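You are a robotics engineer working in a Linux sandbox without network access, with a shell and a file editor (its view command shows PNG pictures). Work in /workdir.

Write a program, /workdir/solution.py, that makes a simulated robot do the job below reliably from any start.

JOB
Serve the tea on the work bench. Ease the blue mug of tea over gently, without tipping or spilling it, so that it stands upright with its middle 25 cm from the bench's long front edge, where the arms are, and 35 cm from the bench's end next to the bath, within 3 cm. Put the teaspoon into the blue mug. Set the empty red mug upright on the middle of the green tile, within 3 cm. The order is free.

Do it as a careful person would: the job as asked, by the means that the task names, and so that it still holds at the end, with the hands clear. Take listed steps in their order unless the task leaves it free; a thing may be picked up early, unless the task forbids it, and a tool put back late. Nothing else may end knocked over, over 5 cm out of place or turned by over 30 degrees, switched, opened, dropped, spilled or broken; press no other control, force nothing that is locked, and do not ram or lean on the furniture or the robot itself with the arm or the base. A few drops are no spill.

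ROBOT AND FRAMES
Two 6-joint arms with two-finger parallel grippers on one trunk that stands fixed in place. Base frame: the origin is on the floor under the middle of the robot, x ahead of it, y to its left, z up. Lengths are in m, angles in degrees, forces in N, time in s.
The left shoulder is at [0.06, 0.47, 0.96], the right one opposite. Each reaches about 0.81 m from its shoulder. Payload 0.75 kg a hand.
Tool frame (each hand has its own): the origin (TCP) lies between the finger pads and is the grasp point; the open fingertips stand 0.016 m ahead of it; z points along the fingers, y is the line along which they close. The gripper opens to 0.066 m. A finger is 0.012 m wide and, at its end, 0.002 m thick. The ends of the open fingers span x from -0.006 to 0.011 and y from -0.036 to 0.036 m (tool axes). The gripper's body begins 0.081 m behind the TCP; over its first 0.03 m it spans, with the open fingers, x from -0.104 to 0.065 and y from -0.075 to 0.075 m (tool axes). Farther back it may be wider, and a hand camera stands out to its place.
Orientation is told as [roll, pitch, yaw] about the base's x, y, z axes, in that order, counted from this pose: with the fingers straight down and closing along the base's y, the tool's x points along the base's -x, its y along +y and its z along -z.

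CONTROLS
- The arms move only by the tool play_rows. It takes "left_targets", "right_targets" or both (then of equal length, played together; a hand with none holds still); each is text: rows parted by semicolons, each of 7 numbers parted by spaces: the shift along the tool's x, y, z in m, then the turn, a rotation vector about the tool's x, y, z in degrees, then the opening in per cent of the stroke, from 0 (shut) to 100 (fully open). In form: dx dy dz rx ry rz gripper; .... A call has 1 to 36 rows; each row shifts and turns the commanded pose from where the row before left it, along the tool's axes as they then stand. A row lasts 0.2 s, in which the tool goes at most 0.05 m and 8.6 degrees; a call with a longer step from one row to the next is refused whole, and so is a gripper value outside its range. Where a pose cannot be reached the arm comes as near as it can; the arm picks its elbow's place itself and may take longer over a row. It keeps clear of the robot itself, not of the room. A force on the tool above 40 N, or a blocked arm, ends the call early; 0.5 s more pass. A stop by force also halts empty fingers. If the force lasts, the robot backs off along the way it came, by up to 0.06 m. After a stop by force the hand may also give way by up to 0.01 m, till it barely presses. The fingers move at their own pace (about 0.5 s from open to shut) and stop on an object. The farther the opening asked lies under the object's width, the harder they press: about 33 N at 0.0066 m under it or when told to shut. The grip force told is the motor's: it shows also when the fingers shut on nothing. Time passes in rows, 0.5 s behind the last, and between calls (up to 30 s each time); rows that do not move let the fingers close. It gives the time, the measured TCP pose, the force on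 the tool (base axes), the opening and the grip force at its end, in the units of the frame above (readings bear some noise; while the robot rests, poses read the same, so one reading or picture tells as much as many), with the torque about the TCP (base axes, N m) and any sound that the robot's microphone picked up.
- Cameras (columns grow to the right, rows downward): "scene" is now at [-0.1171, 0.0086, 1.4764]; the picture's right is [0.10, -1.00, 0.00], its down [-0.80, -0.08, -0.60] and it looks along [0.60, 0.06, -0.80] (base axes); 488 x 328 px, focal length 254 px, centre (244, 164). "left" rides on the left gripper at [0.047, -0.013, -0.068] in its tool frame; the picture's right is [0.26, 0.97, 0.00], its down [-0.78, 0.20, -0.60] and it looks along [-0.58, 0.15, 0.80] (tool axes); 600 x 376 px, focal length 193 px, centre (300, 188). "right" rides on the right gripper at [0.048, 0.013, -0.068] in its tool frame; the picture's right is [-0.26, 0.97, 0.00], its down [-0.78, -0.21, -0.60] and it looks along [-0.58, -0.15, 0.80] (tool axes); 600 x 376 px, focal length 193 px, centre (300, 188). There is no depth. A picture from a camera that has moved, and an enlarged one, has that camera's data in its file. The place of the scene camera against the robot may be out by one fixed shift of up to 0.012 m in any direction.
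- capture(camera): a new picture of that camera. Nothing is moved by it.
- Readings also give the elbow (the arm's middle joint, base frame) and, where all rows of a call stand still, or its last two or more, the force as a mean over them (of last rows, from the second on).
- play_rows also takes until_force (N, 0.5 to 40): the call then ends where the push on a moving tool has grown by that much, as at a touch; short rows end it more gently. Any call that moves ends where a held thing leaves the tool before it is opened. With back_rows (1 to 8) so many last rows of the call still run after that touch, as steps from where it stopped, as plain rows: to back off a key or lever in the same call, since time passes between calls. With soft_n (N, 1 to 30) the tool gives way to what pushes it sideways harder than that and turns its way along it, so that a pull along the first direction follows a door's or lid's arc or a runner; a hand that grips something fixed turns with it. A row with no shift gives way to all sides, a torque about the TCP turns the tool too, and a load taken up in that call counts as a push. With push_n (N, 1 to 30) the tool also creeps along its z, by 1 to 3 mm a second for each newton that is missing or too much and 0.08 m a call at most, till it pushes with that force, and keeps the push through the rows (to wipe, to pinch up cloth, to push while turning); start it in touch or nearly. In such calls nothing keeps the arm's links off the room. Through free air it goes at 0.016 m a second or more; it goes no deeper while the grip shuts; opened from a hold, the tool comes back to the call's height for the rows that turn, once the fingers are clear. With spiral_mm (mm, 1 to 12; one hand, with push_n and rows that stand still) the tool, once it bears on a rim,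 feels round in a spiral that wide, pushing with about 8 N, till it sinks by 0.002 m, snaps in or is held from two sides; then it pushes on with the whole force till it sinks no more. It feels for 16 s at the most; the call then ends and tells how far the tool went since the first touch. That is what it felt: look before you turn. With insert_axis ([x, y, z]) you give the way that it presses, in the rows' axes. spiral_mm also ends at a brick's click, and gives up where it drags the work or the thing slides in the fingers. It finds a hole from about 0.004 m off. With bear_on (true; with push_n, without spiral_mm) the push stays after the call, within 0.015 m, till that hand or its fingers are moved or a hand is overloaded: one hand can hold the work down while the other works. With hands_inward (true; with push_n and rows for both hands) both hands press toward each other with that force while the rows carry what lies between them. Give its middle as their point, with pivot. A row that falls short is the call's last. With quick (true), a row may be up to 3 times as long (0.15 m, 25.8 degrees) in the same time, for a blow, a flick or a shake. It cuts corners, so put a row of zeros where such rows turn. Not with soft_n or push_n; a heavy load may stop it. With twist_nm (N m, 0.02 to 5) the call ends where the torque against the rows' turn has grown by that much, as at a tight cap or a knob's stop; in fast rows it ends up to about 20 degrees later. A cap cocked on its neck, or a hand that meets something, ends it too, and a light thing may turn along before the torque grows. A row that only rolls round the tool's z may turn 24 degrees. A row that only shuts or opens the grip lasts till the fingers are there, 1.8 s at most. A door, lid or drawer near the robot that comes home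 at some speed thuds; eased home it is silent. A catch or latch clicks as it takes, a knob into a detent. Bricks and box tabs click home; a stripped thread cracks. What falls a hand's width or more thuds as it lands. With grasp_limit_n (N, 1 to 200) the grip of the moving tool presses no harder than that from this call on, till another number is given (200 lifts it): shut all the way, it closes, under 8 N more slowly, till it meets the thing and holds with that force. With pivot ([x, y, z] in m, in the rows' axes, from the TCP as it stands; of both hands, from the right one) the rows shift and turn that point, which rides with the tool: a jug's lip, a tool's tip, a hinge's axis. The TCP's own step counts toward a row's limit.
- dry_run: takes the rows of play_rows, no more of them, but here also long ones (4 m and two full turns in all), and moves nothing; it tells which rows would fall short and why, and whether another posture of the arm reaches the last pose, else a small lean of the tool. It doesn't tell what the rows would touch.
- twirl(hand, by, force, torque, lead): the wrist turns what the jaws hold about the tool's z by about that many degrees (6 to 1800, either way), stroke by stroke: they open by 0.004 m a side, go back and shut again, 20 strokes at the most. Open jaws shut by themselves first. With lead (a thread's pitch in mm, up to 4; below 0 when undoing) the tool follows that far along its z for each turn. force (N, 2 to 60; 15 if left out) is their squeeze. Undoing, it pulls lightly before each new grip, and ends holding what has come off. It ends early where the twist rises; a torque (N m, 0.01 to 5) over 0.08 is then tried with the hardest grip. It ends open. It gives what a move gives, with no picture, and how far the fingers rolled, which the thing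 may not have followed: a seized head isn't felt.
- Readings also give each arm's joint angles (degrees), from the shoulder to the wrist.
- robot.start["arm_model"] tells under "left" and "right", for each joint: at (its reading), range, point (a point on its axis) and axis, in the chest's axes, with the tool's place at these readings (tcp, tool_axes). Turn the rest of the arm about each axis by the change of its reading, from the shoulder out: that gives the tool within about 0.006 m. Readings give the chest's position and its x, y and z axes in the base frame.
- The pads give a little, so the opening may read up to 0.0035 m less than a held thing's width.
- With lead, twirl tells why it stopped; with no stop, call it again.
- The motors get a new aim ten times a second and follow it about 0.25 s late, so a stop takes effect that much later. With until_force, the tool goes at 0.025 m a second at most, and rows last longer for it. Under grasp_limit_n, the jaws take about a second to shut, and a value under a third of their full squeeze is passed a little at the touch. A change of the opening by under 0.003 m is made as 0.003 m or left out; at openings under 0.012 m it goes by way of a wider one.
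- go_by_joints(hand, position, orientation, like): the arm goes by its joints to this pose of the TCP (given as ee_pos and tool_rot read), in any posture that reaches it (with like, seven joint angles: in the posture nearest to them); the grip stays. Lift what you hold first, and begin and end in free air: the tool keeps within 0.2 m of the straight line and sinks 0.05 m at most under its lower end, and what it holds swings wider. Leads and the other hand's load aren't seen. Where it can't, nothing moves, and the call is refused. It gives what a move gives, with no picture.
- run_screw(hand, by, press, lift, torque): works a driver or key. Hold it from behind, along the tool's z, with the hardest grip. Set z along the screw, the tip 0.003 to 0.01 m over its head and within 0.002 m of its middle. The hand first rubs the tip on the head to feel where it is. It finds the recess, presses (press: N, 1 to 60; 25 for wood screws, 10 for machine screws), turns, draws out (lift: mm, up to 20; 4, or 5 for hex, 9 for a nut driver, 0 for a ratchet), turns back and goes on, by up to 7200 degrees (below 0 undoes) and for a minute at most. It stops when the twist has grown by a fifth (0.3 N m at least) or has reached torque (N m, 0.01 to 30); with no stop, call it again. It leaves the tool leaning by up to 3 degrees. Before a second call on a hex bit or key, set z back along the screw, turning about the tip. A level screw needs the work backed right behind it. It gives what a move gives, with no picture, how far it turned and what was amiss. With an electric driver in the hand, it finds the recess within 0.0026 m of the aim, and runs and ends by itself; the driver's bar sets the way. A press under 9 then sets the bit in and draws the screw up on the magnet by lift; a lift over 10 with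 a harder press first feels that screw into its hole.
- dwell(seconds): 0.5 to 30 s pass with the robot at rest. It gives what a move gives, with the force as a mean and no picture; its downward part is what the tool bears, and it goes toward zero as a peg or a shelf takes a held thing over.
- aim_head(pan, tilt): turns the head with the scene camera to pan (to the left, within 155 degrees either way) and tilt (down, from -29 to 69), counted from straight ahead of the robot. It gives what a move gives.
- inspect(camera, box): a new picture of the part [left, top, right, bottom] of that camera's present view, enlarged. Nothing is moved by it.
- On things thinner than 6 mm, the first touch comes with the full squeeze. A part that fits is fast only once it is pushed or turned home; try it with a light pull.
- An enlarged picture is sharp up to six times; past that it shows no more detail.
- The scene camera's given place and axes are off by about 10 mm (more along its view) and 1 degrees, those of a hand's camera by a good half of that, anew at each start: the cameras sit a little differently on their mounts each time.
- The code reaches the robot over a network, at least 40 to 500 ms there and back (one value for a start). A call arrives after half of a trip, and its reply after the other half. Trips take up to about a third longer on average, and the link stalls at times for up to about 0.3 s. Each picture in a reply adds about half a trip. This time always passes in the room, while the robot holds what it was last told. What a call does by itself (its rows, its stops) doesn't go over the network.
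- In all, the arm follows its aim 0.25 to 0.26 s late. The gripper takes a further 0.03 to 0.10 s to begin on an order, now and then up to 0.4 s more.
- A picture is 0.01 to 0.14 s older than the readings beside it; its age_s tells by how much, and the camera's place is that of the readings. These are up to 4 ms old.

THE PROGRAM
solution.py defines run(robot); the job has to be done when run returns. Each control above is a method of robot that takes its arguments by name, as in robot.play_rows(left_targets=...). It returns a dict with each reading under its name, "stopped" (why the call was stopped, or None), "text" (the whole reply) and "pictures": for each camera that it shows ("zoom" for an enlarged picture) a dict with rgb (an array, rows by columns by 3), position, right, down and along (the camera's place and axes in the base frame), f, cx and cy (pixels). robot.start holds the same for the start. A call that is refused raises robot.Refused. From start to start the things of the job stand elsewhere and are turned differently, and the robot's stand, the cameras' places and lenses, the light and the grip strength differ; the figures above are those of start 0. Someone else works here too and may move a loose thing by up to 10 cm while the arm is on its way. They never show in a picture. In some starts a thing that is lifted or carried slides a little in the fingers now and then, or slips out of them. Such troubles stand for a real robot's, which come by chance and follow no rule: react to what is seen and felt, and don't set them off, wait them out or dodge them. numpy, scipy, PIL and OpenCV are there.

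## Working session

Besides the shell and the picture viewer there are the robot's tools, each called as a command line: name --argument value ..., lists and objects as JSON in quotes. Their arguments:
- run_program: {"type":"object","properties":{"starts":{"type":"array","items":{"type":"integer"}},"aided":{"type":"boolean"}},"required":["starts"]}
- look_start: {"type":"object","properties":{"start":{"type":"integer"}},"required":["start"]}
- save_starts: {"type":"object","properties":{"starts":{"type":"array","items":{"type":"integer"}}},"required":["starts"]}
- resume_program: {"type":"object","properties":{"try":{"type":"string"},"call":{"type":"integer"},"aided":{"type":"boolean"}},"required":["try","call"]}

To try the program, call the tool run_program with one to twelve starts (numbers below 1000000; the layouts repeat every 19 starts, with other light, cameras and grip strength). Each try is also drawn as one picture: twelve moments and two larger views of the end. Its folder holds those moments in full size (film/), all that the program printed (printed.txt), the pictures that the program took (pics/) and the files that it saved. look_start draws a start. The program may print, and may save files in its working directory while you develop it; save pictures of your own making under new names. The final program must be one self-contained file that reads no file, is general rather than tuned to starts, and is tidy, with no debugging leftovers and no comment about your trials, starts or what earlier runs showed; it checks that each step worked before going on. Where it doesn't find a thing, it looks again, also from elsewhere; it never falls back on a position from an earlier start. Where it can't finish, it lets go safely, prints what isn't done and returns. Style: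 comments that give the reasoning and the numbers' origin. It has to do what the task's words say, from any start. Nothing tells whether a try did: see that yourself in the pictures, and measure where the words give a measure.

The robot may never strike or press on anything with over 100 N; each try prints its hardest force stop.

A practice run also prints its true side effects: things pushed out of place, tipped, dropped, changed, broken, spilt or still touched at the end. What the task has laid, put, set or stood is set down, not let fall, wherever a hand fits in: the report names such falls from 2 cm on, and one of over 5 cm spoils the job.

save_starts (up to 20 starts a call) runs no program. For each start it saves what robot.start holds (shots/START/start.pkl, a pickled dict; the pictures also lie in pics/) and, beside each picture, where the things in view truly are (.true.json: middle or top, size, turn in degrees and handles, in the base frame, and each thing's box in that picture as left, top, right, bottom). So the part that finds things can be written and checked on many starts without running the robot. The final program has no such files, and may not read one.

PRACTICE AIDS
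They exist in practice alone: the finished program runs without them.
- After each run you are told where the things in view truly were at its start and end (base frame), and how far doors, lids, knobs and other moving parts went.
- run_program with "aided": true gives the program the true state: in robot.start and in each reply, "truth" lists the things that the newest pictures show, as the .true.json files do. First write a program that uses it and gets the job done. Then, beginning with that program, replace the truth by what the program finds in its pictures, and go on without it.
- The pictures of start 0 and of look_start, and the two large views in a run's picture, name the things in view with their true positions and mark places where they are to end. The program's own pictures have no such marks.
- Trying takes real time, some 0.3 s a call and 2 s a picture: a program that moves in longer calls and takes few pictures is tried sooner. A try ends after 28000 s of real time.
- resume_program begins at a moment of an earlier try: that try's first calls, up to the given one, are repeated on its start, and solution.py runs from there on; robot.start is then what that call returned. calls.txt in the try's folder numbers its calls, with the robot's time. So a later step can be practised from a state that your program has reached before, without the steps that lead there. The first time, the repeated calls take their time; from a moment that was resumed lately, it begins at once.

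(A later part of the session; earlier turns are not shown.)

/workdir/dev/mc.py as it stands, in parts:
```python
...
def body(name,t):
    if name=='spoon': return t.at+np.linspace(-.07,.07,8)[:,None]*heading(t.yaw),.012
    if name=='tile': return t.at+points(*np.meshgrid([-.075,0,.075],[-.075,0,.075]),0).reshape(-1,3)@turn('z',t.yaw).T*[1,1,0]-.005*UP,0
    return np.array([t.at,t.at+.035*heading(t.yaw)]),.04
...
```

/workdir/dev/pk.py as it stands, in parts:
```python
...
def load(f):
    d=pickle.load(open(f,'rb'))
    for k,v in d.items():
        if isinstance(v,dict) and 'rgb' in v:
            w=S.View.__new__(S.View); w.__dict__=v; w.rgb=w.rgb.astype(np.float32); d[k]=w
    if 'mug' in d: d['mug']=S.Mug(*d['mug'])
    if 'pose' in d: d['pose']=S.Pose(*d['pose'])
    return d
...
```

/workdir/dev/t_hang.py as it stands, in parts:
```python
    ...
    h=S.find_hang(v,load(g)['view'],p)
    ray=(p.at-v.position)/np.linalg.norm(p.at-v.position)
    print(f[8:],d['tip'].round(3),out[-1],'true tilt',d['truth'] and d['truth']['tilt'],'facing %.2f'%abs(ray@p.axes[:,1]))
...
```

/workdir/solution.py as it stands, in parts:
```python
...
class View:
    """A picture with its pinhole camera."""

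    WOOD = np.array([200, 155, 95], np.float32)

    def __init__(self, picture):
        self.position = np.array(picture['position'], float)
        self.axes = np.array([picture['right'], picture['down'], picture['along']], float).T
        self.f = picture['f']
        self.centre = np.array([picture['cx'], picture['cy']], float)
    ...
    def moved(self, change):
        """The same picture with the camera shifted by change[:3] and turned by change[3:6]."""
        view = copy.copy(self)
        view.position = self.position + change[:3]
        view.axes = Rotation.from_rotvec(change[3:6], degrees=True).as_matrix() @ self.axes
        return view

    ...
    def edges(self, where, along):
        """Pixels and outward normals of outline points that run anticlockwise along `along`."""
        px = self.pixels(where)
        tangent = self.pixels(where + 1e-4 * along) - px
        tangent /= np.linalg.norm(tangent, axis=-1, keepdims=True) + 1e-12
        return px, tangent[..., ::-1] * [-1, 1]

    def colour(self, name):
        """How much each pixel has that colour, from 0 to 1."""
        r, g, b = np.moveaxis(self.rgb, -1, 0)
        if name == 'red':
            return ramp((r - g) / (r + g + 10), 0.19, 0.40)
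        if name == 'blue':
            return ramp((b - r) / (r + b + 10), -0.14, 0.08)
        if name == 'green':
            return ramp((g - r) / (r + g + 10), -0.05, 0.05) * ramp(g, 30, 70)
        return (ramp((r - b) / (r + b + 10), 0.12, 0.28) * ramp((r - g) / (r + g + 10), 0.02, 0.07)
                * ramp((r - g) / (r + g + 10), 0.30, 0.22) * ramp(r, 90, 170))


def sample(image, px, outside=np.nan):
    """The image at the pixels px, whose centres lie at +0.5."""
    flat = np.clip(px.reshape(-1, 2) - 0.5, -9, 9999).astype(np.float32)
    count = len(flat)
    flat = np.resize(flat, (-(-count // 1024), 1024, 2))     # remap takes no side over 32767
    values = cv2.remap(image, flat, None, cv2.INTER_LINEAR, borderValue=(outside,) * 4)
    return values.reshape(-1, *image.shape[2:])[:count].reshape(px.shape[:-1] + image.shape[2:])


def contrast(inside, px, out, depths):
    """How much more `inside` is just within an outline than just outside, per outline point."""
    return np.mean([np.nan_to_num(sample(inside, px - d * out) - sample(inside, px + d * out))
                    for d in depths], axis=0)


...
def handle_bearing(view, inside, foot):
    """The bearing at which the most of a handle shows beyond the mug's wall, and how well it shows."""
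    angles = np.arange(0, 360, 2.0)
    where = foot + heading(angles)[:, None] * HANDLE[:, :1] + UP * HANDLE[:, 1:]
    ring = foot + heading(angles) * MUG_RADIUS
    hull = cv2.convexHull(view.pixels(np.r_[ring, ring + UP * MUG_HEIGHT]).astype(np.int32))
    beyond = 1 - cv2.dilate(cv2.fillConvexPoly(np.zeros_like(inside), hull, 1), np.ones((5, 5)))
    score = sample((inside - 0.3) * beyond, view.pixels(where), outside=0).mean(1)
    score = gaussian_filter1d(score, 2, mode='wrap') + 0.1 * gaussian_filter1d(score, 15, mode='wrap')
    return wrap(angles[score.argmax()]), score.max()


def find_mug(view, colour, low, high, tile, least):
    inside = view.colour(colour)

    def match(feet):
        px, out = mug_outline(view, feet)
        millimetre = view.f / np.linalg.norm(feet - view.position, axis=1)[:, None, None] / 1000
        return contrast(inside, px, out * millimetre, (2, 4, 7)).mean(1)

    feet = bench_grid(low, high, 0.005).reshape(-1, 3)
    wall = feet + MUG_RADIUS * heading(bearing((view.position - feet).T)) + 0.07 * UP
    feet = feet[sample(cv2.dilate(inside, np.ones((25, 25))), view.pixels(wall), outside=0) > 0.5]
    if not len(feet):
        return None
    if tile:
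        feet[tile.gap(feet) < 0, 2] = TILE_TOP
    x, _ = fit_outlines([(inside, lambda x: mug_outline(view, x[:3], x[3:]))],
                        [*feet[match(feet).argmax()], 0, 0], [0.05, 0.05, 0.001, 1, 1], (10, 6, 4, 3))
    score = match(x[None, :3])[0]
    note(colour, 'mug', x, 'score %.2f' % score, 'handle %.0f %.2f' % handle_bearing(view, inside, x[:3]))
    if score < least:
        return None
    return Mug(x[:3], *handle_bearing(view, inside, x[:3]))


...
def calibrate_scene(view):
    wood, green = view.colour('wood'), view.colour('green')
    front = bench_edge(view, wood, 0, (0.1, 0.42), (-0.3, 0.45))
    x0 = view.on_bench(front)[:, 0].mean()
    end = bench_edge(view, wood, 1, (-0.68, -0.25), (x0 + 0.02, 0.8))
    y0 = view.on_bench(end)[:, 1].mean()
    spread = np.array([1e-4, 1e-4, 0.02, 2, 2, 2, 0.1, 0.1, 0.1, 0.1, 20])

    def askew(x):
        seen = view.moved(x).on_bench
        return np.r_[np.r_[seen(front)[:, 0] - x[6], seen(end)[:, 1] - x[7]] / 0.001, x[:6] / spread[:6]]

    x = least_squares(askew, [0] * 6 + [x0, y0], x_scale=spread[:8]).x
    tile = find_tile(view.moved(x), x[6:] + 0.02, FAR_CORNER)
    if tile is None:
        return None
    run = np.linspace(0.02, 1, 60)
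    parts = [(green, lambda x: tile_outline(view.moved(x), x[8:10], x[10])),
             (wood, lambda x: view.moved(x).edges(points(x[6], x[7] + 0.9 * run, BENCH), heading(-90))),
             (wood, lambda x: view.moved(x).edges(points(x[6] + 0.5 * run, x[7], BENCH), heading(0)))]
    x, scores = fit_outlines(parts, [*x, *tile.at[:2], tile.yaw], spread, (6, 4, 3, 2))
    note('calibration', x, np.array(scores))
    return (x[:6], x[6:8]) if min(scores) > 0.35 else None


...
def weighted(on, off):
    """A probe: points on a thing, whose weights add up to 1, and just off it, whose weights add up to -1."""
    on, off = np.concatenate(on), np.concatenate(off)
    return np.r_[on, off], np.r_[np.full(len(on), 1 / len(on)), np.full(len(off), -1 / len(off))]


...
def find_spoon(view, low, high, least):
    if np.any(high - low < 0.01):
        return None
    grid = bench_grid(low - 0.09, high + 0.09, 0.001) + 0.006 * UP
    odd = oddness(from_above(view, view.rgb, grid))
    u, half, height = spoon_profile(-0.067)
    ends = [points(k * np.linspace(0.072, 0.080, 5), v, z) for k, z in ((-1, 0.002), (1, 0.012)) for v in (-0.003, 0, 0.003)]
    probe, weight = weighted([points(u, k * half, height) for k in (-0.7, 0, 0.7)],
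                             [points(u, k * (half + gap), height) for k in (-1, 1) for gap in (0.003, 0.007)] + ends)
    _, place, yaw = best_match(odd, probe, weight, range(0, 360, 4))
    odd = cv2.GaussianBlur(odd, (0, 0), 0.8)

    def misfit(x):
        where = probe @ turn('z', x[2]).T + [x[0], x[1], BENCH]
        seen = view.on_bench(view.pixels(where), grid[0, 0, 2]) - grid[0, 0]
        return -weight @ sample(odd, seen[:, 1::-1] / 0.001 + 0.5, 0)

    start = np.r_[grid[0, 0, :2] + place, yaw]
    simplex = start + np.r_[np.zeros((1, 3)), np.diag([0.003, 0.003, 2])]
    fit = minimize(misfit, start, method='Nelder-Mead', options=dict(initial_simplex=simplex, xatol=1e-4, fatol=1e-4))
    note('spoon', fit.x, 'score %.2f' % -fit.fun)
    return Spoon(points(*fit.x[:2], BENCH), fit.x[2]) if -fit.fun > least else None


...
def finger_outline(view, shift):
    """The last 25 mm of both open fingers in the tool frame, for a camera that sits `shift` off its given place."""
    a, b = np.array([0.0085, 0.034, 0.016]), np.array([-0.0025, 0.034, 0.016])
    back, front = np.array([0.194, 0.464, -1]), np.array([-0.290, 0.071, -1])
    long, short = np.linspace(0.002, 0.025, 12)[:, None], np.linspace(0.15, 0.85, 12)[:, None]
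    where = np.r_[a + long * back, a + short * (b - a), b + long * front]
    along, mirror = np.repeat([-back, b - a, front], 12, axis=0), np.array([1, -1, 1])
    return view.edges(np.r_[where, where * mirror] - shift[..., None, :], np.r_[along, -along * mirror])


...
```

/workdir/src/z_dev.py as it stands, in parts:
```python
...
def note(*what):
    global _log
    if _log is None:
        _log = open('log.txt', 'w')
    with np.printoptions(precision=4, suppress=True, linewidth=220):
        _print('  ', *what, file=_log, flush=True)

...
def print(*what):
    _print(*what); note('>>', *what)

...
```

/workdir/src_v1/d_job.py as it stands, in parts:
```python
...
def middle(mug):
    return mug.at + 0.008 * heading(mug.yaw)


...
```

```bash
cd /workdir; grep -h "rows aim" runs/0*/log.txt | grep -o "stopped in.*" | sed -E 's/[0-9]+(\.[0-9]+)?/N/g' | sort | uniq -c | sort -rn | cut -c1-330 | head; grep -l "row's line" runs/*/log.txt runs/*/printed.txt | head; grep -h "row's line" runs/01[2345]*/log.txt | cut -c1-330 | head -5; python3 - <<'E'
import pickle
d=pickle.load(open('shots/1/start.pkl','rb'))
print(d['arm_model']['left'])
E
```

```text
     27 stopped in row N (left hand): the force on the tool changed by as much as was asked; the commanded pose now lies on the row's line, as far along as the tool got
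     17 stopped in row N (right hand): the force on the tool changed by as much as was asked; the commanded pose now lies on the row's line, as far along as the tool got
      1 stopped in row N (right hand): the held thing left the tool; the commanded pose is now the measured one
      1 stopped in row N (left hand): the held thing left the tool; the commanded pose is now the measured one
runs/013_start1/log.txt
runs/013_start16/log.txt
runs/013_start2/log.txt
runs/013_start3/log.txt
runs/013_start4/log.txt
runs/013_start5/log.txt
runs/014_start10/log.txt
runs/014_start11/log.txt
runs/014_start6/log.txt
runs/014_start7/log.txt
   left t 53.7 31 rows aim [0.5151 0.1191 0.9283] lag [ 1.  0. 22.] [ 0.4  0.1 -0.3] F [-14.7, 11.2, -6.3] w 0.0042 stopped in row 18 (left hand): the force on the tool changed by as much as was asked; the commanded pose now lies on the row's line, as far along as the tool got
   right t 139.8 23 rows aim [ 0.3667 -0.2487  0.8585] lag [ 3. -0. 17.] [0.7 0.5 0.3] F [1.2, 0.9, 0.7] w 0.0251 stopped in row 18 (right hand): the force on the tool changed by as much as was asked; the commanded pose now lies on the row's line, as far along as the tool got
   left t 39.0 31 rows aim [0.4758 0.3771 0.9264] lag [-1. -0. 21.] [ 0.5 -0.2  0.1] F [-6.4, 1.6, -4.1] w 0.0038 stopped in row 20 (left hand): the force on the tool changed by as much as was asked; the commanded pose now lies on the row's line, as far along as the tool got
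   right t 110.9 23 rows aim [ 0.3153 -0.1452  0.868 ] lag [ 5. -0.  9.] [-0.1  0.1  0.3] F [-0.8, 0.5, 0.9] w 0.0251 stopped in row 18 (right hand): the force on the tool changed by as much as was asked; the commanded pose now lies on the row's line, as far along as the tool got
   left t 67.6 30 rows aim [0.5459 0.2806 0.9292] lag [-0.  0. 19.] [ 0.2  0.2 -0.1] F [-10.0, 3.2, -4.0] w 0.0042 stopped in row 16 (left hand): the force on the tool changed by as much as was asked; the commanded pose now lies on the row's line, as far along as the tool got
{'at': [59.88, 15.67, 0.0, 53.07, -0.01, 111.87, 59.85], 'range': [[-175.0, 175.0], [-104.0, 70.0], [0.0, 0.0], [2.0, 178.0], [-175.0, 175.0], [-105.0, 126.0], [-175.0, 175.0]], 'point': [[0.06, 0.47, -0.048], [0.06, 0.47, 0.0], [0.06, 0.47, 0.0], [0.1294, 0.3503, 0.2728], [0.223, 0.1891, 0.3453], [0.2697, 0.1085, 0.3816], [0.2692, 0.1095, 0.2768]], 'axis': [[0.0, 0.0, -1.0], [0.865, 0.5018, 0.0], [0.0, 0.0, 0.0], [0.865, 0.5018, 0.0], [-0.4677, 0.8061, -0.3626], [0.865, 0.5018, 0.0001], [0.0053, -0.0093, 0.9999]], 'slides': [False, False, False, False, False, False, False], 'tcp': [0.2687, 0.1103, 0.1818], 'tool_axes': [[-1.0, -0.0003, 0.0045], [-0.0002, 1.0, 0.0093], [-0.0045, 0.0093, -0.9999]]}
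```

```bash
cd /workdir; cp -r src src_v2; cd src; rm x_exp.py; cat > a_head.py <<'E'
"""Serve the tea: red mug onto the tile, blue mug to its place, teaspoon into the blue mug.

The head camera surveys the bench, one step is planned from what it shows and carried out, the hands go home,
and the bench is surveyed again, till the survey shows all three parts done. So a thing that was moved or that
slipped is simply dealt with from where it is now.

The cameras and the arms' readings are a centimetre and some degrees off, which is more than a grasp allows.
So the bench top is the one reference: the head camera is placed by the bench's edges and the tile, and a
hand's camera by the wood grain that the head camera has mapped. That also tells where the hand truly is.

Lengths are in metres and angles in degrees, in the base frame unless said otherwise.
"""

import copy
import itertools
from collections import namedtuple
from functools import partial

import cv2
import numpy as np
from scipy.ndimage import gaussian_filter1d
from scipy.optimize import least_squares, minimize
from scipy.spatial.transform import Rotation

# The sizes of the things, as measured on them. Their places always come from the pictures.
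BENCH = 0.86                                # height of the bench top
TILE_SIDE, TILE_TOP = 0.15, BENCH + 0.007
MUG_RADIUS, MUG_HEIGHT = 0.039, 0.095
RIM_RADIUS = 0.037                          # to the middle of the 4 mm wall
# The middle line of a mug's handle: (distance from the mug's axis, height).
HANDLE = np.array([(.048, .082), (.056, .083), (.066, .078), (.072, .068), (.0735, .055),
                   (.071, .042), (.063, .028), (.052, .019)])
# The lying teaspoon from its handle's end to its bowl's tip: (distance from its middle, half width, height).
SPOON = np.array([(-.070, .0030, .002), (-.060, .0042, .002), (-.040, .0035, .003),
                  (-.025, .0030, .005), (.000, .0023, .009), (.018, .0023, .012),
                  (.026, .0070, .012), (.034, .0120, .012), (.045, .0145, .012),
                  (.056, .0125, .012), (.065, .0075, .012), (.070, .0010, .012)])
SPOON_TIP = np.array([0.070, 0, 0.012])

GOAL_FROM_CORNER = np.array([0.25, 0.35])   # the job's measures, from the front edge and from the bath's end
FAR_CORNER = np.array([0.75, 0.6])          # things are sought from the bench's corner to here: the arms' reach
UP = np.array([0.0, 0.0, 1.0])

NAMES = {'red': 'red mug', 'blue': 'blue mug', 'spoon': 'teaspoon'}
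JOBS = {'red': 'the red mug on the middle of the tile', 'blue': 'the blue mug in its place',
        'spoon': 'the teaspoon in the blue mug'}


class Setback(Exception):
    """A step did not work out; the hands withdraw and the bench is surveyed anew."""


# ------------------------------------------------------------------ geometry

def turn(axis, degrees):
    return Rotation.from_euler(axis, degrees, degrees=True).as_matrix()


def heading(degrees):
    """Level unit vector(s) at that angle from the base's x."""
    a = np.radians(degrees)
    return np.stack([np.cos(a), np.sin(a), 0 * a], -1)


def bearing(vector):
    return np.degrees(np.arctan2(vector[1], vector[0]))


def wrap(degrees):
    return (degrees + 180) % 360 - 180


def apart(a, b):
    """Distance as seen from above."""
    return np.linalg.norm(np.asarray(a)[..., :2] - np.asarray(b)[..., :2], axis=-1)


def points(x, y, z):
    return np.stack(np.broadcast_arrays(x, y, z), -1).astype(float)


def ramp(value, low, high):
    """0 at `low`, 1 at `high`: a soft threshold, which keeps the place of a border to a part of a pixel."""
    return np.clip((value - low) / (high - low), 0, 1).astype(np.float32)


# Each thing tells by gap() how far given points are from it, and by strayed() how far it is from an earlier sight.

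class Mug(namedtuple('Mug', 'at yaw handle_seen')):
    """`at` is the middle of its foot, `yaw` the bearing of its handle, `handle_seen` how well that showed."""

    def gap(self, where):
        handle = apart(where, self.at + 0.06 * heading(self.yaw)) - 0.018    # a post that holds the handle's loop
        side = np.minimum(apart(where, self.at) - MUG_RADIUS, handle)
        return np.maximum(side, where[..., 2] - self.at[2] - MUG_HEIGHT)

    def strayed(self, before):
        return apart(self.at, before.at)


class Tile(namedtuple('Tile', 'at yaw')):
    """`at` is the middle of its top."""

    def gap(self, where):
        beyond = np.abs((where - self.at) @ turn('z', self.yaw))[..., :2] - TILE_SIDE / 2
        side = np.linalg.norm(np.maximum(beyond, 0), axis=-1) + np.minimum(beyond.max(-1), 0)
        return np.maximum(side, where[..., 2] - TILE_TOP)


class Spoon(namedtuple('Spoon', 'at yaw')):
    """`at` is on the bench under its middle, `yaw` the bearing of its bowl."""

    def gap(self, where):
        u = np.linspace(SPOON[0, 0], SPOON[-1, 0], 15)
        side = apart(where[..., None, :], self.at + u[:, None] * heading(self.yaw)) - np.interp(u, *SPOON.T[:2])
        return np.maximum(side.min(-1), where[..., 2] - BENCH - 0.015)

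    def strayed(self, before):
        # Its place along its length is less sure, and matters less to the grasp. A degree moves its ends by 1 mm.
        along, across, _ = np.abs((self.at - before.at) @ turn('z', before.yaw))
        return max(along / 2.5, across, 0.001 * abs(wrap(self.yaw - before.yaw)))


class Hang(namedtuple('Hang', 'tip droop')):
    """The held spoon in the tool frame: its bowl's tip, and its angle from the tool's -x toward the tool's z."""
E
cat > b_vision.py <<'E'


# ------------------------------------------------------------------ pictures

class View:
    """A picture with its pinhole camera."""

    WOOD = np.array([200, 155, 95], np.float32)     # the bench top's colour in neutral light

    def __init__(self, picture):
        self.position = np.array(picture['position'], float)
        self.axes = np.array([picture['right'], picture['down'], picture['along']], float).T
        self.f = picture['f']
        self.centre = np.array([picture['cx'], picture['cy']], float)
        # The bench top serves as a grey card: scaled to its known colour, a picture loses its cast and exposure.
        self.rgb = picture['rgb'].astype(np.float32)
        r, g, b = np.moveaxis(self.rgb, -1, 0)
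        wood = (r > 1.25 * b) & (g > 0.6 * r) & (g < r) & (r > 0.5 * np.percentile(r, 90))
        if wood.mean() > 0.03:
            self.rgb *= self.WOOD / np.median(self.rgb[wood], axis=0)

    def moved(self, change):
        """The same picture with the camera shifted by change[:3] and turned by change[3:6]."""
        view = copy.copy(self)
        view.position = self.position + change[:3]
        view.axes = Rotation.from_rotvec(change[3:6], degrees=True).as_matrix() @ self.axes
        return view

    def pixels(self, where):
        local = (where - self.position) @ self.axes
        return self.centre + self.f * local[..., :2] / np.maximum(local[..., 2:], 1e-3)

    def on_bench(self, px, height=BENCH):
        """Where the pixels' rays meet a level plane."""
        ray = np.concatenate([(px - self.centre) / self.f, np.ones_like(px[..., :1])], -1) @ self.axes.T
        return self.position + ray * (height - self.position[2]) / ray[..., 2:]

    def edges(self, where, along):
        """Pixels and outward normals of outline points that run anticlockwise along `along`."""
        px = self.pixels(where)
        tangent = self.pixels(where + 1e-4 * along) - px
        tangent /= np.linalg.norm(tangent, axis=-1, keepdims=True) + 1e-12
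        return px, tangent[..., ::-1] * [-1, 1]

    def colour(self, name):
        """How much each pixel has that colour, from 0 to 1.

        Ratios of channels hold in light and shade. Wood has redness 0.12 and warmth 0.34, and each ramp lies
        between those and the thing's own ratio.
        """
        r, g, b = np.moveaxis(self.rgb, -1, 0)
        redness, warmth = (r - g) / (r + g + 10), (r - b) / (r + b + 10)
        if name == 'red':
            return ramp(redness, 0.19, 0.40)
        if name == 'blue':
            return ramp(warmth, 0.14, -0.08)
        if name == 'green':
            return ramp(redness, 0.05, -0.05) * ramp(g, 30, 70)
        return ramp(warmth, 0.12, 0.28) * ramp(redness, 0.02, 0.07) * ramp(redness, 0.30, 0.22) * ramp(r, 90, 170)


def stitch(pictures, f=800):
    """One large picture from enlarged parts of one view; at this focal length a pixel is about 1 mm of bench."""
    size = np.array(pictures[0]['rgb'].shape[1::-1])
    corners = np.array([(np.array([[0, 0], size]) - [p['cx'], p['cy']]) * f / p['f'] for p in pictures])
    low, high = corners[:, 0].min(0), corners[:, 1].max(0)
    whole = np.zeros((*(high - low).astype(int)[::-1], 3), np.uint8)
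    for p, corner in zip(pictures, corners[:, 0]):
        scale = f / p['f']
        shift = corner - low + (scale - 1) / 2
        cv2.warpAffine(p['rgb'], np.c_[scale * np.eye(2), shift], whole.shape[1::-1], whole,
                       cv2.INTER_LINEAR, cv2.BORDER_TRANSPARENT)
    return dict(pictures[0], rgb=whole, f=f, cx=-low[0], cy=-low[1])


def sample(image, px, outside=np.nan):
    """The image at the pixels px, whose centres lie at +0.5."""
    flat = np.clip(px.reshape(-1, 2) - 0.5, -9, 9999).astype(np.float32)
    count = len(flat)
    flat = np.resize(flat, (-(-count // 1024), 1024, 2))     # remap takes no side over 32767
    values = cv2.remap(image, flat, None, cv2.INTER_LINEAR, borderValue=(outside,) * 4)
    return values.reshape(-1, *image.shape[2:])[:count].reshape(px.shape[:-1] + image.shape[2:])


def bench_grid(low, high, step):
    x, y = np.meshgrid(np.arange(low[0], high[0], step), np.arange(low[1], high[1], step), indexing='ij')
    return points(x, y, BENCH)


def mapped(view, image, grid):
    """The image laid onto a plane grid of points, which takes the perspective out."""
    return sample(image, view.pixels(grid), outside=0)


def contrast(inside, px, out, depths):
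    """How much more `inside` is just within an outline than just outside, per outline point."""
    return np.mean([np.nan_to_num(sample(inside, px - d * out) - sample(inside, px + d * out))
                    for d in depths], axis=0)


def fit_outlines(parts, guess, spread, reaches):
    """Adjust parameters till outlines lie on the borders of their colours; gives them and each outline's score.

    `parts` are pairs of a colour image and a function from the parameters to an outline. `spread` says how far
    each parameter may be from its guess. Each round seeks the borders within a shorter reach (pixels), and gives
    little weight to those that are faint or far off, where something else is in front.
    """
    x = guess = np.array(guess, float)
    for reach in reaches:
        offsets = np.arange(-reach, reach + 0.1, 0.25)
        borders = []
        for inside, outline in parts:
            px, out = outline(x)
            step = contrast(inside, px + out * offsets[:, None, None], out, (0.6, 1.2, 1.8))
            borders.append((px + out * offsets[step.argmax(0), None], out, ramp(step.max(0), 0.2, 0.6)))
        px, out, trust = map(np.concatenate, zip(*borders))

        def misses(x):
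            return ((np.concatenate([outline(x)[0] for _, outline in parts]) - px) * out).sum(-1)

        for _ in range(2):
            weight = np.sqrt(trust) / (1 + (misses(x) / (0.5 * reach)) ** 2)
            x = least_squares(lambda x: np.r_[weight * misses(x), (x - guess) / spread], x, x_scale=spread).x
    return x, [contrast(inside, *outline(x), (1.5, 3)).mean() for inside, outline in parts]


# ------------------------------------------------------------------ finding the mugs and the tile

def mug_outline(view, foot, lean=(0, 0)):
    """The border of the mug's coloured wall: near half of the foot, near half of the rim and both sides."""
    foot = np.asarray(foot, float)[..., None, :]
    axes = Rotation.from_rotvec([*lean, 0], degrees=True).as_matrix()
    eye = (view.position - foot) @ axes
    facing = np.degrees(np.arctan2(eye[..., 1], eye[..., 0]))
    half = np.degrees(np.arccos(np.minimum(MUG_RADIUS / apart(eye, 0 * eye), 1)))
    arc, side, one = np.linspace(-0.9, 0.9, 20), np.linspace(0.008, 0.09, 12), np.ones(12)
    angle = facing + half * np.r_[arc, arc, one, -one]
    radius = np.repeat([MUG_RADIUS - 0.0015, MUG_RADIUS], [20, 44])          # the foot's edge is rounded
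    height = np.r_[np.repeat([0.001, MUG_HEIGHT - 0.001], 20), side, side]
    where = heading(angle) * radius[:, None] + UP * height[:, None]
    along = (heading(angle + 90) * np.repeat([1, -1, 0], [20, 20, 24])[:, None]
             + UP * np.repeat([0, 1, -1], [40, 12, 12])[:, None])
    return view.edges(foot + where @ axes.T, along @ axes.T)


def handle_bearing(view, inside, foot):
    """The bearing at which the most of a handle shows beyond the mug's wall, and how well it shows.

    A bearing at which the handle would show and does not counts against itself, so a handle that is nowhere to
    be seen is taken to be in line with the mug.
    """
    angles = np.arange(0, 360, 2.0)
    where = foot + heading(angles)[:, None] * HANDLE[:, :1] + UP * HANDLE[:, 1:]
    ring = foot + heading(angles) * MUG_RADIUS
    hull = cv2.convexHull(view.pixels(np.r_[ring, ring + UP * MUG_HEIGHT]).astype(np.int32))
    beyond = 1 - cv2.dilate(cv2.fillConvexPoly(np.zeros_like(inside), hull, 1), np.ones((5, 5)))
    score = mapped(view, (inside - 0.3) * beyond, where).mean(1)
    score = gaussian_filter1d(score, 2, mode='wrap') + 0.1 * gaussian_filter1d(score, 15, mode='wrap')
    return wrap(angles[score.argmax()]), score.max()


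def find_mug(view, colour, low, high, tile, least):
    """The upright mug of that colour between two corners, if at least the share `least` of its outline shows."""
    inside = view.colour(colour)

    def match(feet):
        px, out = mug_outline(view, feet)
        millimetre = view.f / np.linalg.norm(feet - view.position, axis=1)[:, None, None] / 1000
        return contrast(inside, px, out * millimetre, (2, 4, 7)).mean(1)

    # Only places whose near wall would have some of the colour are worth matching.
    feet = bench_grid(low, high, 0.005).reshape(-1, 3)
    wall = feet + MUG_RADIUS * heading(bearing((view.position - feet).T)) + 0.07 * UP
    feet = feet[mapped(view, cv2.dilate(inside, np.ones((25, 25))), wall) > 0.5]
    if not len(feet):
        return None
    if tile:
        feet[tile.gap(feet) < 0, 2] = TILE_TOP
    x, _ = fit_outlines([(inside, lambda x: mug_outline(view, x[:3], x[3:]))],
                        [*feet[match(feet).argmax()], 0, 0], [0.05, 0.05, 0.001, 1, 1], (10, 6, 4, 3))
    note(colour, 'mug', x, 'score %.2f' % match(x[None, :3])[0], 'handle %.0f %.2f' % handle_bearing(view, inside, x[:3]))
    return Mug(x[:3], *handle_bearing(view, inside, x[:3])) if match(x[None, :3])[0] > least else None


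def tile_outline(view, middle, yaw):
    sides = yaw + np.repeat([0, 90, 180, 270], 16)
    along = heading(sides + 90)
    run = np.tile(np.linspace(-0.93, 0.93, 16), 4)[:, None]
    where = (heading(sides) + along * run) * (TILE_SIDE / 2 - 0.001)        # the glaze ends 1 mm short of the edge
    return view.edges(where + points(middle[..., :1], middle[..., 1:2], TILE_TOP), along)


def find_tile(view, low, high):
    """The green tile. It goes by the outline, a third of which will do, since mugs hide parts of it."""
    green = view.colour('green')
    grid = bench_grid(low, high, 0.005)
    share = cv2.blur(mapped(view, green, grid), (25, 25))
    middles = grid[share > max(0.2, 0.6 * share.max())]
    if not len(middles):
        return None
    yaws = np.arange(0, 90, 5)
    match = np.array([contrast(green, *tile_outline(view, middles, yaw), (3, 7)).mean(1) for yaw in yaws])
    i, j = np.unravel_index(match.argmax(), match.shape)
    x, (score,) = fit_outlines([(green, lambda x: tile_outline(view, x[:2], x[2]))],
                               [*middles[j, :2], yaws[i]], [0.1, 0.1, 20], (8, 5, 3))
    note('tile', x, 'score %.2f' % score)
    return Tile(points(x[0], x[1], TILE_TOP), x[2]) if score > 0.3 else None


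# ------------------------------------------------------------------ finding the spoon
# Polished steel has no colour of its own, so the spoon is found as a spoon-shaped patch that is not wood.

def is_wood(rgb):
    r, g, b = np.moveaxis(rgb, -1, 0)
    return (r > 1.2 * b) & (g > 0.62 * r) & (g < 0.95 * r) & (r > 85)


def oddness(picture):
    """How much each 1 mm cell of a map of the bench differs from the wood around it, from 0 to 1.

    The median over 51 mm is wider than the spoon's bowl. Grain and shadows change the brightness far more than
    the hue, hence the unequal scales. Off the wood all cells get one value, at which no shape can match.
    """
    around = cv2.medianBlur(np.clip(picture, 0, 255).astype(np.uint8), 51).astype(np.float32)
    r, g, b = np.moveaxis(np.log((picture + 15) / (around + 15)), -1, 0)
    odd = ramp(np.sqrt(g ** 2 + ((r - g) / 0.13) ** 2 + ((g - b) / 0.3) ** 2), 0.3, 1.2)
    odd[cv2.erode(is_wood(around).astype(np.uint8), np.ones((17, 17))) == 0] = 0.4
    return odd


def weighted(on, off):
    """A probe: points on a thing, whose weights add up to 1, and just off it, whose weights add up to -1."""
    on, off = np.concatenate(on), np.concatenate(off)
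    return np.r_[on, off], np.r_[np.full(len(on), 1 / len(on)), np.full(len(off), -1 / len(off))]


def spoon_profile(first):
    """Distance from the middle, half width and height of the spoon every 3 mm from `first` to its tip."""
    u = np.arange(first, 0.069, 0.003)
    return u, np.interp(u, SPOON[:, 0], SPOON[:, 1]), np.interp(u, SPOON[:, 0], SPOON[:, 2])


def best_match(odd, probe, weight, angles):
    """The score, place (from the map's corner) and angle at which a probe best fits a map of 1 mm cells.

    The search is in 2 mm cells, and the probe may reach 45 of them, 0.09 m, from its origin.
    """
    coarse = cv2.GaussianBlur(odd, (0, 0), 1.0)[::2, ::2]
    fits = []
    for angle in angles:
        kernel = np.zeros((91, 91), np.float32)
        np.add.at(kernel, tuple(np.rint((probe @ turn('z', angle).T)[:, :2].T / 0.002).astype(int) + 45), weight)
        _, score, _, (column, row) = cv2.minMaxLoc(cv2.matchTemplate(coarse, kernel, cv2.TM_CCORR))
        fits.append((score, 0.002 * np.array([row + 45, column + 45]), angle))
    return max(fits, key=lambda fit: fit[0])


def find_spoon(view, low, high, least):
    """The spoon lying with its middle between two corners, if it scores over `least` (1 is a perfect match)."""
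    if np.any(high - low < 0.01):
        return None
    grid = bench_grid(low - 0.09, high + 0.09, 0.001) + 0.006 * UP          # at half of the spoon's height
    odd = oddness(mapped(view, view.rgb, grid))
    u, half, height = spoon_profile(-0.067)
    beyond = np.linspace(0.072, 0.080, 5)
    on = [points(u, k * half, height) for k in (-0.7, 0, 0.7)]
    off = [points(u, k * (half + gap), height) for k in (-1, 1) for gap in (0.003, 0.007)]
    off += [points(k * beyond, v, z) for k, z in ((-1, SPOON[0, 2]), (1, SPOON[-1, 2])) for v in (-0.003, 0, 0.003)]
    probe, weight = weighted(on, off)
    _, place, yaw = best_match(odd, probe, weight, range(0, 360, 4))
    odd = cv2.GaussianBlur(odd, (0, 0), 0.8)

    def misfit(x):
        """The fine fit takes each point at its own height, which matters from close by."""
        where = probe @ turn('z', x[2]).T + [x[0], x[1], BENCH]
        seen = view.on_bench(view.pixels(where), grid[0, 0, 2]) - grid[0, 0]
        return -weight @ sample(odd, seen[:, 1::-1] / 0.001 + 0.5, 0)

    guess = np.r_[grid[0, 0, :2] + place, yaw]
    simplex = guess + np.r_[np.zeros((1, 3)), np.diag([0.003, 0.003, 2])]
    fit = minimize(misfit, guess, method='Nelder-Mead', options=dict(initial_simplex=simplex, xatol=1e-4, fatol=1e-4))
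    note('spoon', fit.x, 'score %.2f' % -fit.fun)
    return Spoon(points(*fit.x[:2], BENCH), fit.x[2]) if -fit.fun > least else None


def find_hang(view, before, pose):
    """How the spoon hangs in the hand at `pose`: it is what `view` shows there and `before` does not.

    It can slide and swivel only in the plane between the pads, so its side view is sought in that plane, which
    has to face the camera within 60 degrees.
    """
    sight = pose.at - view.position
    if abs(sight @ pose.axes[:, 1]) < 0.5 * np.linalg.norm(sight):
        return None
    # The spoon's middle is sought within 4 cm of where the grasp puts it; the probe needs 9 cm more.
    along, up = np.meshgrid(np.arange(-0.11, 0.15, 0.001), np.arange(-0.15, 0.11, 0.001), indexing='ij')
    grid = points(-along, 0, -up)
    now, then = (mapped(v, v.rgb, pose.at + grid @ pose.axes.T) + 15 for v in (view, before))
    new = oddness(now / then * (View.WOOD + 15) - 15)
    u, half, top = spoon_profile(0.001)                                     # the fingers hide the rest
    depth, bowl = 0.9 * (half - half.min()), u > 0.026
    on = [points(u, top, 0)] + [points(u, top - k * depth, 0)[bowl] for k in (0.2, 0.4, 0.7)]
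    off = [points(u, edge, 0) for gap in (0.005, 0.009) for edge in (top + gap, top - depth - gap)]
    off += [points(np.linspace(0.076, 0.086, 6), z, 0) for z in (0.005, 0.008, 0.011, 0.014)]
    score, place, angle = best_match(new, *weighted(on, off), range(-90, 20, 3))
    along, up, _ = np.r_[place, 0] + turn('z', angle) @ SPOON_TIP[[0, 2, 1]]
    note('hang', grid[0, 0] - [along, 0, up], -angle, 'score %.2f' % score)
    return Hang(grid[0, 0] - [along, 0, up], -angle) if score > 0.3 else None


def spoon_in(view, mug):
    """How clearly, from 0 to 1, the handle of a spoon that leans in the mug shows.

    It is a straight streak, 5 cm long and under 9 mm wide, that runs through the mug's opening and differs from
    both its sides, be they tea, glaze or wood. The rim is such a streak too and is left out.
    """
    opening = bench_grid(mug.at - RIM_RADIUS, mug.at + RIM_RADIUS, 0.002) + MUG_HEIGHT * UP
    middles = view.pixels(opening[apart(opening, mug.at) < RIM_RADIUS])
    along = heading(np.arange(0, 180, 4))[:, None, None, :2] * view.f / np.linalg.norm(opening[0, 0] - view.position)
    streaks = middles[:, None] + along * np.linspace(-0.025, 0.025, 24)[:, None]
    level, across = np.log(view.rgb + 40), along[..., ::-1] * [-1, 1]
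    on, left, right = (sample(level, streaks + side * across, 0) for side in (0, -0.0045, 0.0045))
    to_left, to_right, step = (np.linalg.norm(a - b, axis=-1) for a, b in ((on, left), (on, right), (left, right)))
    off_rim = np.abs(apart(view.on_bench(streaks, opening[0, 0, 2]), mug.at) - RIM_RADIUS) > 0.004
    return (ramp(np.minimum(to_left, to_right) - step / 2, 0.04, 0.25) * off_rim).mean(-1).max()


# ------------------------------------------------------------------ placing the cameras

def bench_edge(view, wood, axis, span, across):
    """Two pixels on the edge at which the bench top begins along the base's x (axis 0) or y (axis 1)."""
    at, slope, run = np.meshgrid(np.arange(*span, 0.001), np.arange(-0.07, 0.071, 0.005),
                                 np.linspace(*across, 50), indexing='ij')
    at = at + slope * (run - np.mean(across))

    def line(inward):
        return view.pixels(points(*(at + inward, run)[::1 - 2 * axis], BENCH))

    score = sum(sample(wood, line(d), 0) - sample(wood, line(-d), 0) for d in (0.001, 0.003, 0.008)).mean(-1)
    return line(0)[np.unravel_index(score.argmax(), score.shape)][[0, -1]]


def calibrate_scene(view):
    """The head camera's correction and the bench's front corner by the bath, which is to the robot's right.

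    The bench's edges are square to the robot and the tile is a square of known size: that fixes the camera's
    turn and height. Its level shift stays unknown, but moves all things and the goal alike.
    """
    wood, green = view.colour('wood'), view.colour('green')
    # The front edge lies between the robot's stand and half of the arms' reach, the end within the right arm's.
    front = bench_edge(view, wood, 0, (0.1, 0.42), (-0.3, 0.45))
    x0 = view.on_bench(front)[:, 0].mean()
    end = bench_edge(view, wood, 1, (-0.68, -0.25), (x0 + 0.02, 0.8))
    y0 = view.on_bench(end)[:, 1].mean()
    # The unknowns: camera shift and turn (twice their stated errors), the corner, the tile's middle and yaw.
    spread = np.array([1e-4, 1e-4, 0.02, 2, 2, 2, 0.1, 0.1, 0.1, 0.1, 20])

    def askew(x):
        seen = view.moved(x).on_bench
        return np.r_[np.r_[seen(front)[:, 0] - x[6], seen(end)[:, 1] - x[7]] / 0.001, x[:6] / spread[:6]]

    x = least_squares(askew, [0] * 6 + [x0, y0], x_scale=spread[:8]).x
    tile = find_tile(view.moved(x), x[6:] + 0.02, FAR_CORNER)
    if tile is None:
        return None
    run = np.linspace(0.02, 1, 60)
    parts = [(green, lambda x: tile_outline(view.moved(x), x[8:10], x[10])),
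             (wood, lambda x: view.moved(x).edges(points(x[6], x[7] + 0.9 * run, BENCH), heading(-90))),
             (wood, lambda x: view.moved(x).edges(points(x[6] + 0.5 * run, x[7], BENCH), heading(0)))]
    x, scores = fit_outlines(parts, [*x, *tile.at[:2], tile.yaw], spread, (6, 4, 3, 2))
    note('calibration', x, np.array(scores))
    return (x[:6], x[6:8]) if min(scores) > 0.35 else None


class Grain:
    """The bench top's wood grain as seen from above, by which a hand's camera finds its true place."""

    STEP = 0.001        # a cell of the map, as fine as the head camera sees
    HALF = 22           # half of a patch, in cells: enough to hold a few marks

    def __init__(self, view, low, high):
        self.grid = bench_grid(low, high, self.STEP)
        self.pattern, _ = self.extract(view)

    def extract(self, view):
        """The marks of a few mm, which are finer than shadows and strongest in blue; and where bare wood shows."""
        rgb = mapped(view, view.rgb, self.grid)
        bare = cv2.erode(is_wood(rgb).astype(np.uint8), np.ones((7, 7)))
        level = np.log(rgb[..., 2] + 10)
        detail = cv2.GaussianBlur(level, (0, 0), 1.3) - cv2.GaussianBlur(level, (0, 0), 5)
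        return np.clip(detail, -0.15, 0.15) * bare, bare

    def matches(self, view, reach):
        """Pixels of bare patches and the spots on the bench, up to `reach` cells off, that look the same."""
        pattern, bare = self.extract(view)
        known, h = np.pad(self.pattern, reach), self.HALF
        pairs = []
        for i, j in itertools.product(*(range(h, side - h, 16) for side in pattern.shape)):
            here = self.grid[i, j]
            # Beyond 0.36 m a hand camera's pixel is over 2 mm, too coarse for the marks.
            if bare[i - h:i + h, j - h:j + h].mean() < 0.85 or apart(here, view.position) > 0.36:
                continue
            match = cv2.matchTemplate(known[i - h:i + h + 2 * reach, j - h:j + h + 2 * reach],
                                      pattern[i - h:i + h, j - h:j + h], cv2.TM_CCOEFF_NORMED)
            _, best, _, (v, u) = cv2.minMaxLoc(match)
            if best > 0.45:
                pairs.append([*view.pixels(here), *(here + self.STEP * np.array([u - reach, v - reach, 0]))])
        pairs = np.reshape(pairs, (-1, 5))
        return pairs[:, :2], pairs[:, 2:]

    def correction(self, view):
        """The change of the camera's place on which at least 20 patches, and two thirds of all, agree; or None.

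        Grain repeats, so the first guess is the best one of random triples. A camera that is 6 degrees and 2 cm
        off shifts the patches by up to 60 mm; the later rounds start closer.
        """
        x, spread = np.zeros(6), np.array([0.02] * 3 + [4] * 3)
        rng = np.random.default_rng(0)
        for reach in (60, 20, 6):
            px, spots = self.matches(view.moved(x), reach)
            if len(px) < 10:
                return None

            def misses(x, some=slice(None)):
                return view.moved(x).pixels(spots[some]) - px[some]

            def solve(some):
                return least_squares(lambda x: np.r_[misses(x, some).ravel(), x / spread], x, x_scale=spread).x

            def agreeing(x):
                return np.linalg.norm(misses(x), axis=1) < 1.5 + reach / 30

            guesses = [x] + [solve(rng.choice(len(px), 3, replace=False)) for _ in range(reach)]
            x = max(guesses, key=lambda x: agreeing(x).sum())
            for _ in range(2):
                x = solve(agreeing(x))
        note('grain', agreeing(x).sum(), 'of', len(px))
        return x if agreeing(x).sum() >= max(20, 2 / 3 * len(px)) else None


def finger_outline(camera, shift):
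    """The last 25 mm of both open fingers in the tool frame, for a camera that sits `shift` off its given place."""
    a, b = np.array([0.0085, 0.034, 0.016]), np.array([-0.0025, 0.034, 0.016])      # the corners of a fingertip
    back, front = np.array([0.194, 0.464, -1]), np.array([-0.290, 0.071, -1])       # the edges that run from them
    long, short = np.linspace(0.002, 0.025, 12)[:, None], np.linspace(0.15, 0.85, 12)[:, None]
    where = np.r_[a + long * back, a + short * (b - a), b + long * front]
    along, mirror = np.repeat([-back, b - a, front], 12, axis=0), np.array([1, -1, 1])
    return camera.edges(np.r_[where, where * mirror] - shift[..., None, :], np.r_[along, -along * mirror])


def mount_shift(camera, dark):
    """How far a hand's camera sits off its given place, by where it sees the fingers; and how well they fit."""
    span = np.arange(-0.021, 0.022, 0.003)          # three times the stated error
    shifts = np.stack(np.meshgrid(span, span, span), -1).reshape(-1, 3)
    guess = shifts[contrast(dark, *finger_outline(camera, shifts), (2, 5)).mean(1).argmax()]
    shift, (score,) = fit_outlines([(dark, partial(finger_outline, camera))], guess, [0.01] * 3, (8, 5, 3))
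    note('mount', shift, 'score %.2f' % score)
    return shift, score
E
cat > c_hand.py <<'E'


# ------------------------------------------------------------------ the hands

DOWN = np.diag([-1.0, 1.0, -1.0])                       # the tool's axes at orientation [0, 0, 0]
STROKE = 0.066
FINGERTIP = np.array([0.003, 0, 0.016])                 # between the fingers' ends, in the tool frame
UPPER_ARM, FOREARM, WRIST_TO_TCP = 0.306, 0.300, 0.200  # the links of the arm model
REACH = UPPER_ARM + FOREARM - 0.021                     # shoulder to wrist with the elbow still bent by 30 degrees
CLEAR = BENCH + 0.19                                    # a TCP this high passes over a mug with the spoon in it


class Pose(namedtuple('Pose', 'at axes')):
    def shifted(self, by):
        return Pose(self.at + by, self.axes)

    def backed(self, distance):
        return self.shifted(-distance * self.axes[:, 2])

    def rotation_to(self, other):
        """The rotation vector about this pose's own axes."""
        return Rotation.from_matrix(self.axes.T @ other.axes).as_rotvec(degrees=True)

    def angle_to(self, other):
        return np.linalg.norm(self.rotation_to(other))

    def distance_to(self, other):
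        return np.linalg.norm(other.at - self.at)

    def toward(self, other, share):
        turned = Rotation.from_rotvec(share * self.rotation_to(other), degrees=True).as_matrix()
        return Pose(self.at + share * (other.at - self.at), self.axes @ turned)


def tool_pose(at, azimuth, lean):
    """Fingers leaning from straight down toward `azimuth`; at a lean above 0 the camera is underneath."""
    return Pose(np.array(at, float), turn('z', azimuth) @ turn('y', -lean) @ DOWN)


def room(poses, opening, things):
    """The least gap between the gripper at any of these poses and any of these things.

    The gripper is taken as points on the fingers, which widen from their tips, and on the stated span of its body.
    """
    half = STROKE * opening / 200 + 0.002
    fingers = [FINGERTIP + [x * (0.006 + 0.25 * back), y * (half + min(0.46 * back, 0.025)), -back]
               for back in (0, 0.025, 0.05, 0.075) for x in (-1, 1) for y in (-1, 1)]
    rail = [(x, y, -0.081) for x in (-0.035, 0, 0.035) for y in np.linspace(-0.075, 0.075, 7)]
    stalks = [(x, y, z) for x, z in ((-0.104, -0.081), (-0.07, -0.081), (0.065, -0.06)) for y in (-0.025, 0, 0.025)]
    where = np.array([pose.at + np.array(fingers + rail + stalks) @ pose.axes.T for pose in poses])
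    return min([thing.gap(where).min() for thing in things], default=1)


class Hand:
    """One arm. It keeps three poses apart: `aim` is the command, `read()` the reading and `pose` the true one."""

    def __init__(self, robot, side):
        self.robot, self.side = robot, side
        self.sign = 1 if side == 'left' else -1
        self.shoulder = np.array([0.06, 0.47 * self.sign, 0.96])
        # At home the hand is well above the bench and out of the head camera's way.
        self.home = Pose(np.array([0.28, 0.5 * self.sign, BENCH + 0.3]), DOWN)
        self.reply = robot.start
        self.aim, self.opening = self.read(), 100
        self.offset, self.twist = np.zeros(3), np.eye(3)        # from the reading to the true pose
        self.camera = View(robot.start['pictures'][side])       # kept in the tool frame
        self.camera.position = (self.camera.position - self.aim.at) @ self.aim.axes
        self.camera.axes = self.aim.axes.T @ self.camera.axes
        self.brightest, self.finger_fit = self.camera.rgb.max(2), 0

    def read(self):
        axes = Rotation.from_euler('xyz', self.reply[self.side + '_tool_rot'], degrees=True).as_matrix()
        return Pose(np.array(self.reply[self.side + '_ee_pos']), axes @ DOWN)

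    @property
    def pose(self):
        read = self.read()
        return Pose(read.at + self.offset, read.axes @ self.twist)

    @property
    def width(self):
        return self.reply[self.side + '_width']

    def at_height(self, height):
        return Pose(points(*self.pose.at[:2], height), self.pose.axes)

    def as_read(self, pose):
        """What the arm reads when it truly is at `pose`."""
        return Pose(pose.at - self.offset, pose.axes @ self.twist.T)

    # -- what the arm can reach

    def azimuth(self, where):
        return bearing(where - self.shoulder)

    def forearm_axes(self, pose):
        """With the elbow up; z runs along the forearm."""
        to_wrist = pose.backed(WRIST_TO_TCP).at - self.shoulder
        span = np.linalg.norm(to_wrist)
        bend = np.arccos(min((FOREARM ** 2 + span ** 2 - UPPER_ARM ** 2) / (2 * FOREARM * span), 1))
        return turn('z', bearing(to_wrist)) @ turn('y', np.degrees(np.arccos(to_wrist[2] / span) + bend))

    def wrist_angles(self, pose):
        return Rotation.from_matrix(self.forearm_axes(pose).T @ pose.axes).as_euler('ZYZ', degrees=True)

    def stretch(self, pose):
        return np.linalg.norm(self.as_read(pose).backed(WRIST_TO_TCP).at - self.shoulder)

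    def reaches(self, poses):
        """Whether the wrist keeps off its stops (175, 126 and 175) and off the straight posture, where it flips."""
        for pose in poses:
            if not 0.2 < self.stretch(pose) < REACH:
                return False
            roll, bend, spin = self.wrist_angles(self.as_read(pose))
            if abs(roll) > 150 or not 18 < bend < 120 or abs(spin) > 168:
                return False
        return True

    def raised(self, pose):
        """The pose lifted clear of all things, and drawn in toward the shoulder if it is out of reach there."""
        pose = pose.shifted(max(CLEAR - pose.at[2], 0) * UP)
        while self.stretch(pose) > REACH:
            pose = pose.shifted(-0.005 * heading(self.azimuth(pose.backed(WRIST_TO_TCP).at)))
        return pose

    # -- moving; `step` is the way per row of 0.2 s, and so sets the speed

    def play(self, aims, opening=None, **options):
        """One row per aim; the opening changes evenly along them. Returns why it stopped early, if it did."""
        openings = np.linspace(self.opening, self.opening if opening is None else opening, len(aims) + 1)[1:]
        for first in range(0, len(aims), 36):
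            rows, last = [], self.aim
            for aim, percent in zip(aims[first:first + 36], openings[first:]):
                row = *(aim.at - last.at) @ last.axes, *last.rotation_to(aim), percent
                rows.append(' '.join(f'{number:.5f}' for number in row))
                last = aim
            self.reply = self.robot.play_rows(**{self.side + '_targets': ';'.join(rows)}, **options)
            self.aim, self.opening = last, percent
            note(self.side, 't', self.reply['time_s'], len(rows), 'rows aim', last.at, 'lag', ((self.read().at - last.at) * 1000).round(), last.rotation_to(self.read()).round(1), 'F', self.reply[self.side + '_wrist_force'], 'w', self.width, (self.reply['stopped'] or '')[:90])
            # After a stop the robot says where its command now lies: on the row's line, or at the reading.
            # A lag of 35 mm is more than friction and load explain: then the row fell short.
            stopped, read = self.reply['stopped'], self.read()
            if stopped and "row's line" in stopped:
                self.aim = Pose(min(aims, key=read.distance_to).at, read.axes)
            elif stopped or read.distance_to(last) > 0.035:
                self.aim = read
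            if stopped:
                return stopped
        return None

    def follow(self, aims, opening=None):
        if stopped := self.play(aims, opening):
            raise Setback(f'the {self.side} hand was {stopped}')

    def line(self, aim, step):
        """Aims in a straight line from the present one, turning by 6 degrees a row at most."""
        count = max(self.aim.distance_to(aim) / step, self.aim.angle_to(aim) / 6)
        return [self.aim.toward(aim, share) for share in np.linspace(0, 1, int(count) + 2)[1:]]

    def aim_for(self, pose):
        """The command that brings the hand to `pose` if it goes on trailing as it does now."""
        wanted, read = self.as_read(pose), self.read()
        return Pose(self.aim.at + wanted.at - read.at, wanted.axes @ read.axes.T @ self.aim.axes)

    def move(self, pose, step=0.015, opening=None):
        self.follow(self.line(self.aim_for(pose), step), opening)

    def settle(self, pose, within=0.0035, tries=2):
        """Make up for what the joints' friction has swallowed of the last move."""
        for _ in range(tries):
            if self.pose.distance_to(pose) > within or self.pose.angle_to(pose) > 3:
                self.move(pose, 0.006)

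    def travel(self, pose, step=0.04, opening=None):
        """Through free air: straight, the wrist's joints turning evenly, so that none meets its stop."""
        ends = self.aim, self.as_read(pose)
        a, b = (Pose(end.at, self.forearm_axes(end)) for end in ends)
        wrist_a, wrist_b = map(self.wrist_angles, ends)
        for count in itertools.count(int(a.distance_to(b) / step) + 2):
            shares = np.linspace(0, 1, count)
            wrists = Rotation.from_euler('ZYZ', np.linspace(wrist_a, wrist_b, count), degrees=True).as_matrix()
            aims = [Pose(at, axes @ wrist) for (at, axes), wrist in zip(map(partial(a.toward, b), shares), wrists)]
            if max(map(Pose.angle_to, aims, aims[1:])) < 200 * step:    # 8 degrees at the longest step; 8.6 may be
                break
        self.follow(aims[1:], opening)

    def grip(self, opening, rows=3):
        """Move the fingers and give them two more rows, as they begin up to half a second late."""
        self.play([self.aim] * rows, opening)       # a stop for letting go of a thing is no trouble here
        self.follow([self.aim] * 2)

    def touch_down(self, height, beyond):
        """Sink till the hand is borne, which is expected with the TCP at `height` or up to `beyond` lower.

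        Friction alone can set off a stop on force, so the way to `height` goes by position; the soft joints take
        up a few mm too many. The first move uses up the joints' lost motion, so that the second lands well.
        """
        for above in (0.007, 0.001):
            self.move(self.at_height(height + above), 0.003)
        self.play(self.line(self.aim_for(self.at_height(height - beyond)), 0.001), until_force=7)

    def withdraw(self):
        """Let go, draw the fingers out along their length, rise and go home."""
        if self.pose.at[2] < CLEAR - 0.02:
            if self.opening < 30:
                self.grip(36, rows=4)               # 24 mm: frees a handle, and still fits into a mug
            self.play(self.line(self.as_read(self.pose.backed(0.065)), 0.012))
            self.play(self.line(self.as_read(self.raised(self.pose)), 0.03))
        if self.aim.distance_to(self.home) > 0.001:
            self.twist = np.eye(3)
            self.travel(self.home.shifted(self.offset), opening=100)

    # -- looking

    def look(self, grain, needed=False):
        """A picture whose camera is placed by the bench's grain; this also tells where the hand truly is."""
        view = View(self.robot.capture(camera=self.side)['pictures'][self.side])
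        if self.finger_fit < 0.9 and self.opening == 100:
            # The open fingers are what is dark in all pictures. Over half of their outline has to show.
            self.brightest = np.maximum(self.brightest, view.rgb.max(2))
            shift, fit = mount_shift(self.camera, ramp(self.brightest, 170, 70))
            if fit > max(self.finger_fit, 0.55):
                self.camera.position, self.finger_fit = self.camera.position + shift, fit
        pose = self.pose
        view.position, view.axes = pose.at + pose.axes @ self.camera.position, pose.axes @ self.camera.axes
        change = grain.correction(view)
        if needed and (change is None or not self.finger_fit):
            raise Setback(f'the {self.side} camera cannot make out the bench or the fingers')
        if change is None:
            note('NO GRAIN')
            return view
        view = view.moved(change)
        axes, read = view.axes @ self.camera.axes.T, self.read()
        self.offset, self.twist = view.position - axes @ self.camera.position - read.at, read.axes.T @ axes
        note(self.side, 'true', self.pose.at, 'offset', (self.offset * 1000).round(1), 'twist', Rotation.from_matrix(axes @ read.axes.T).as_rotvec(degrees=True).round(1))
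        return view
E
```

```text
(no output)
```

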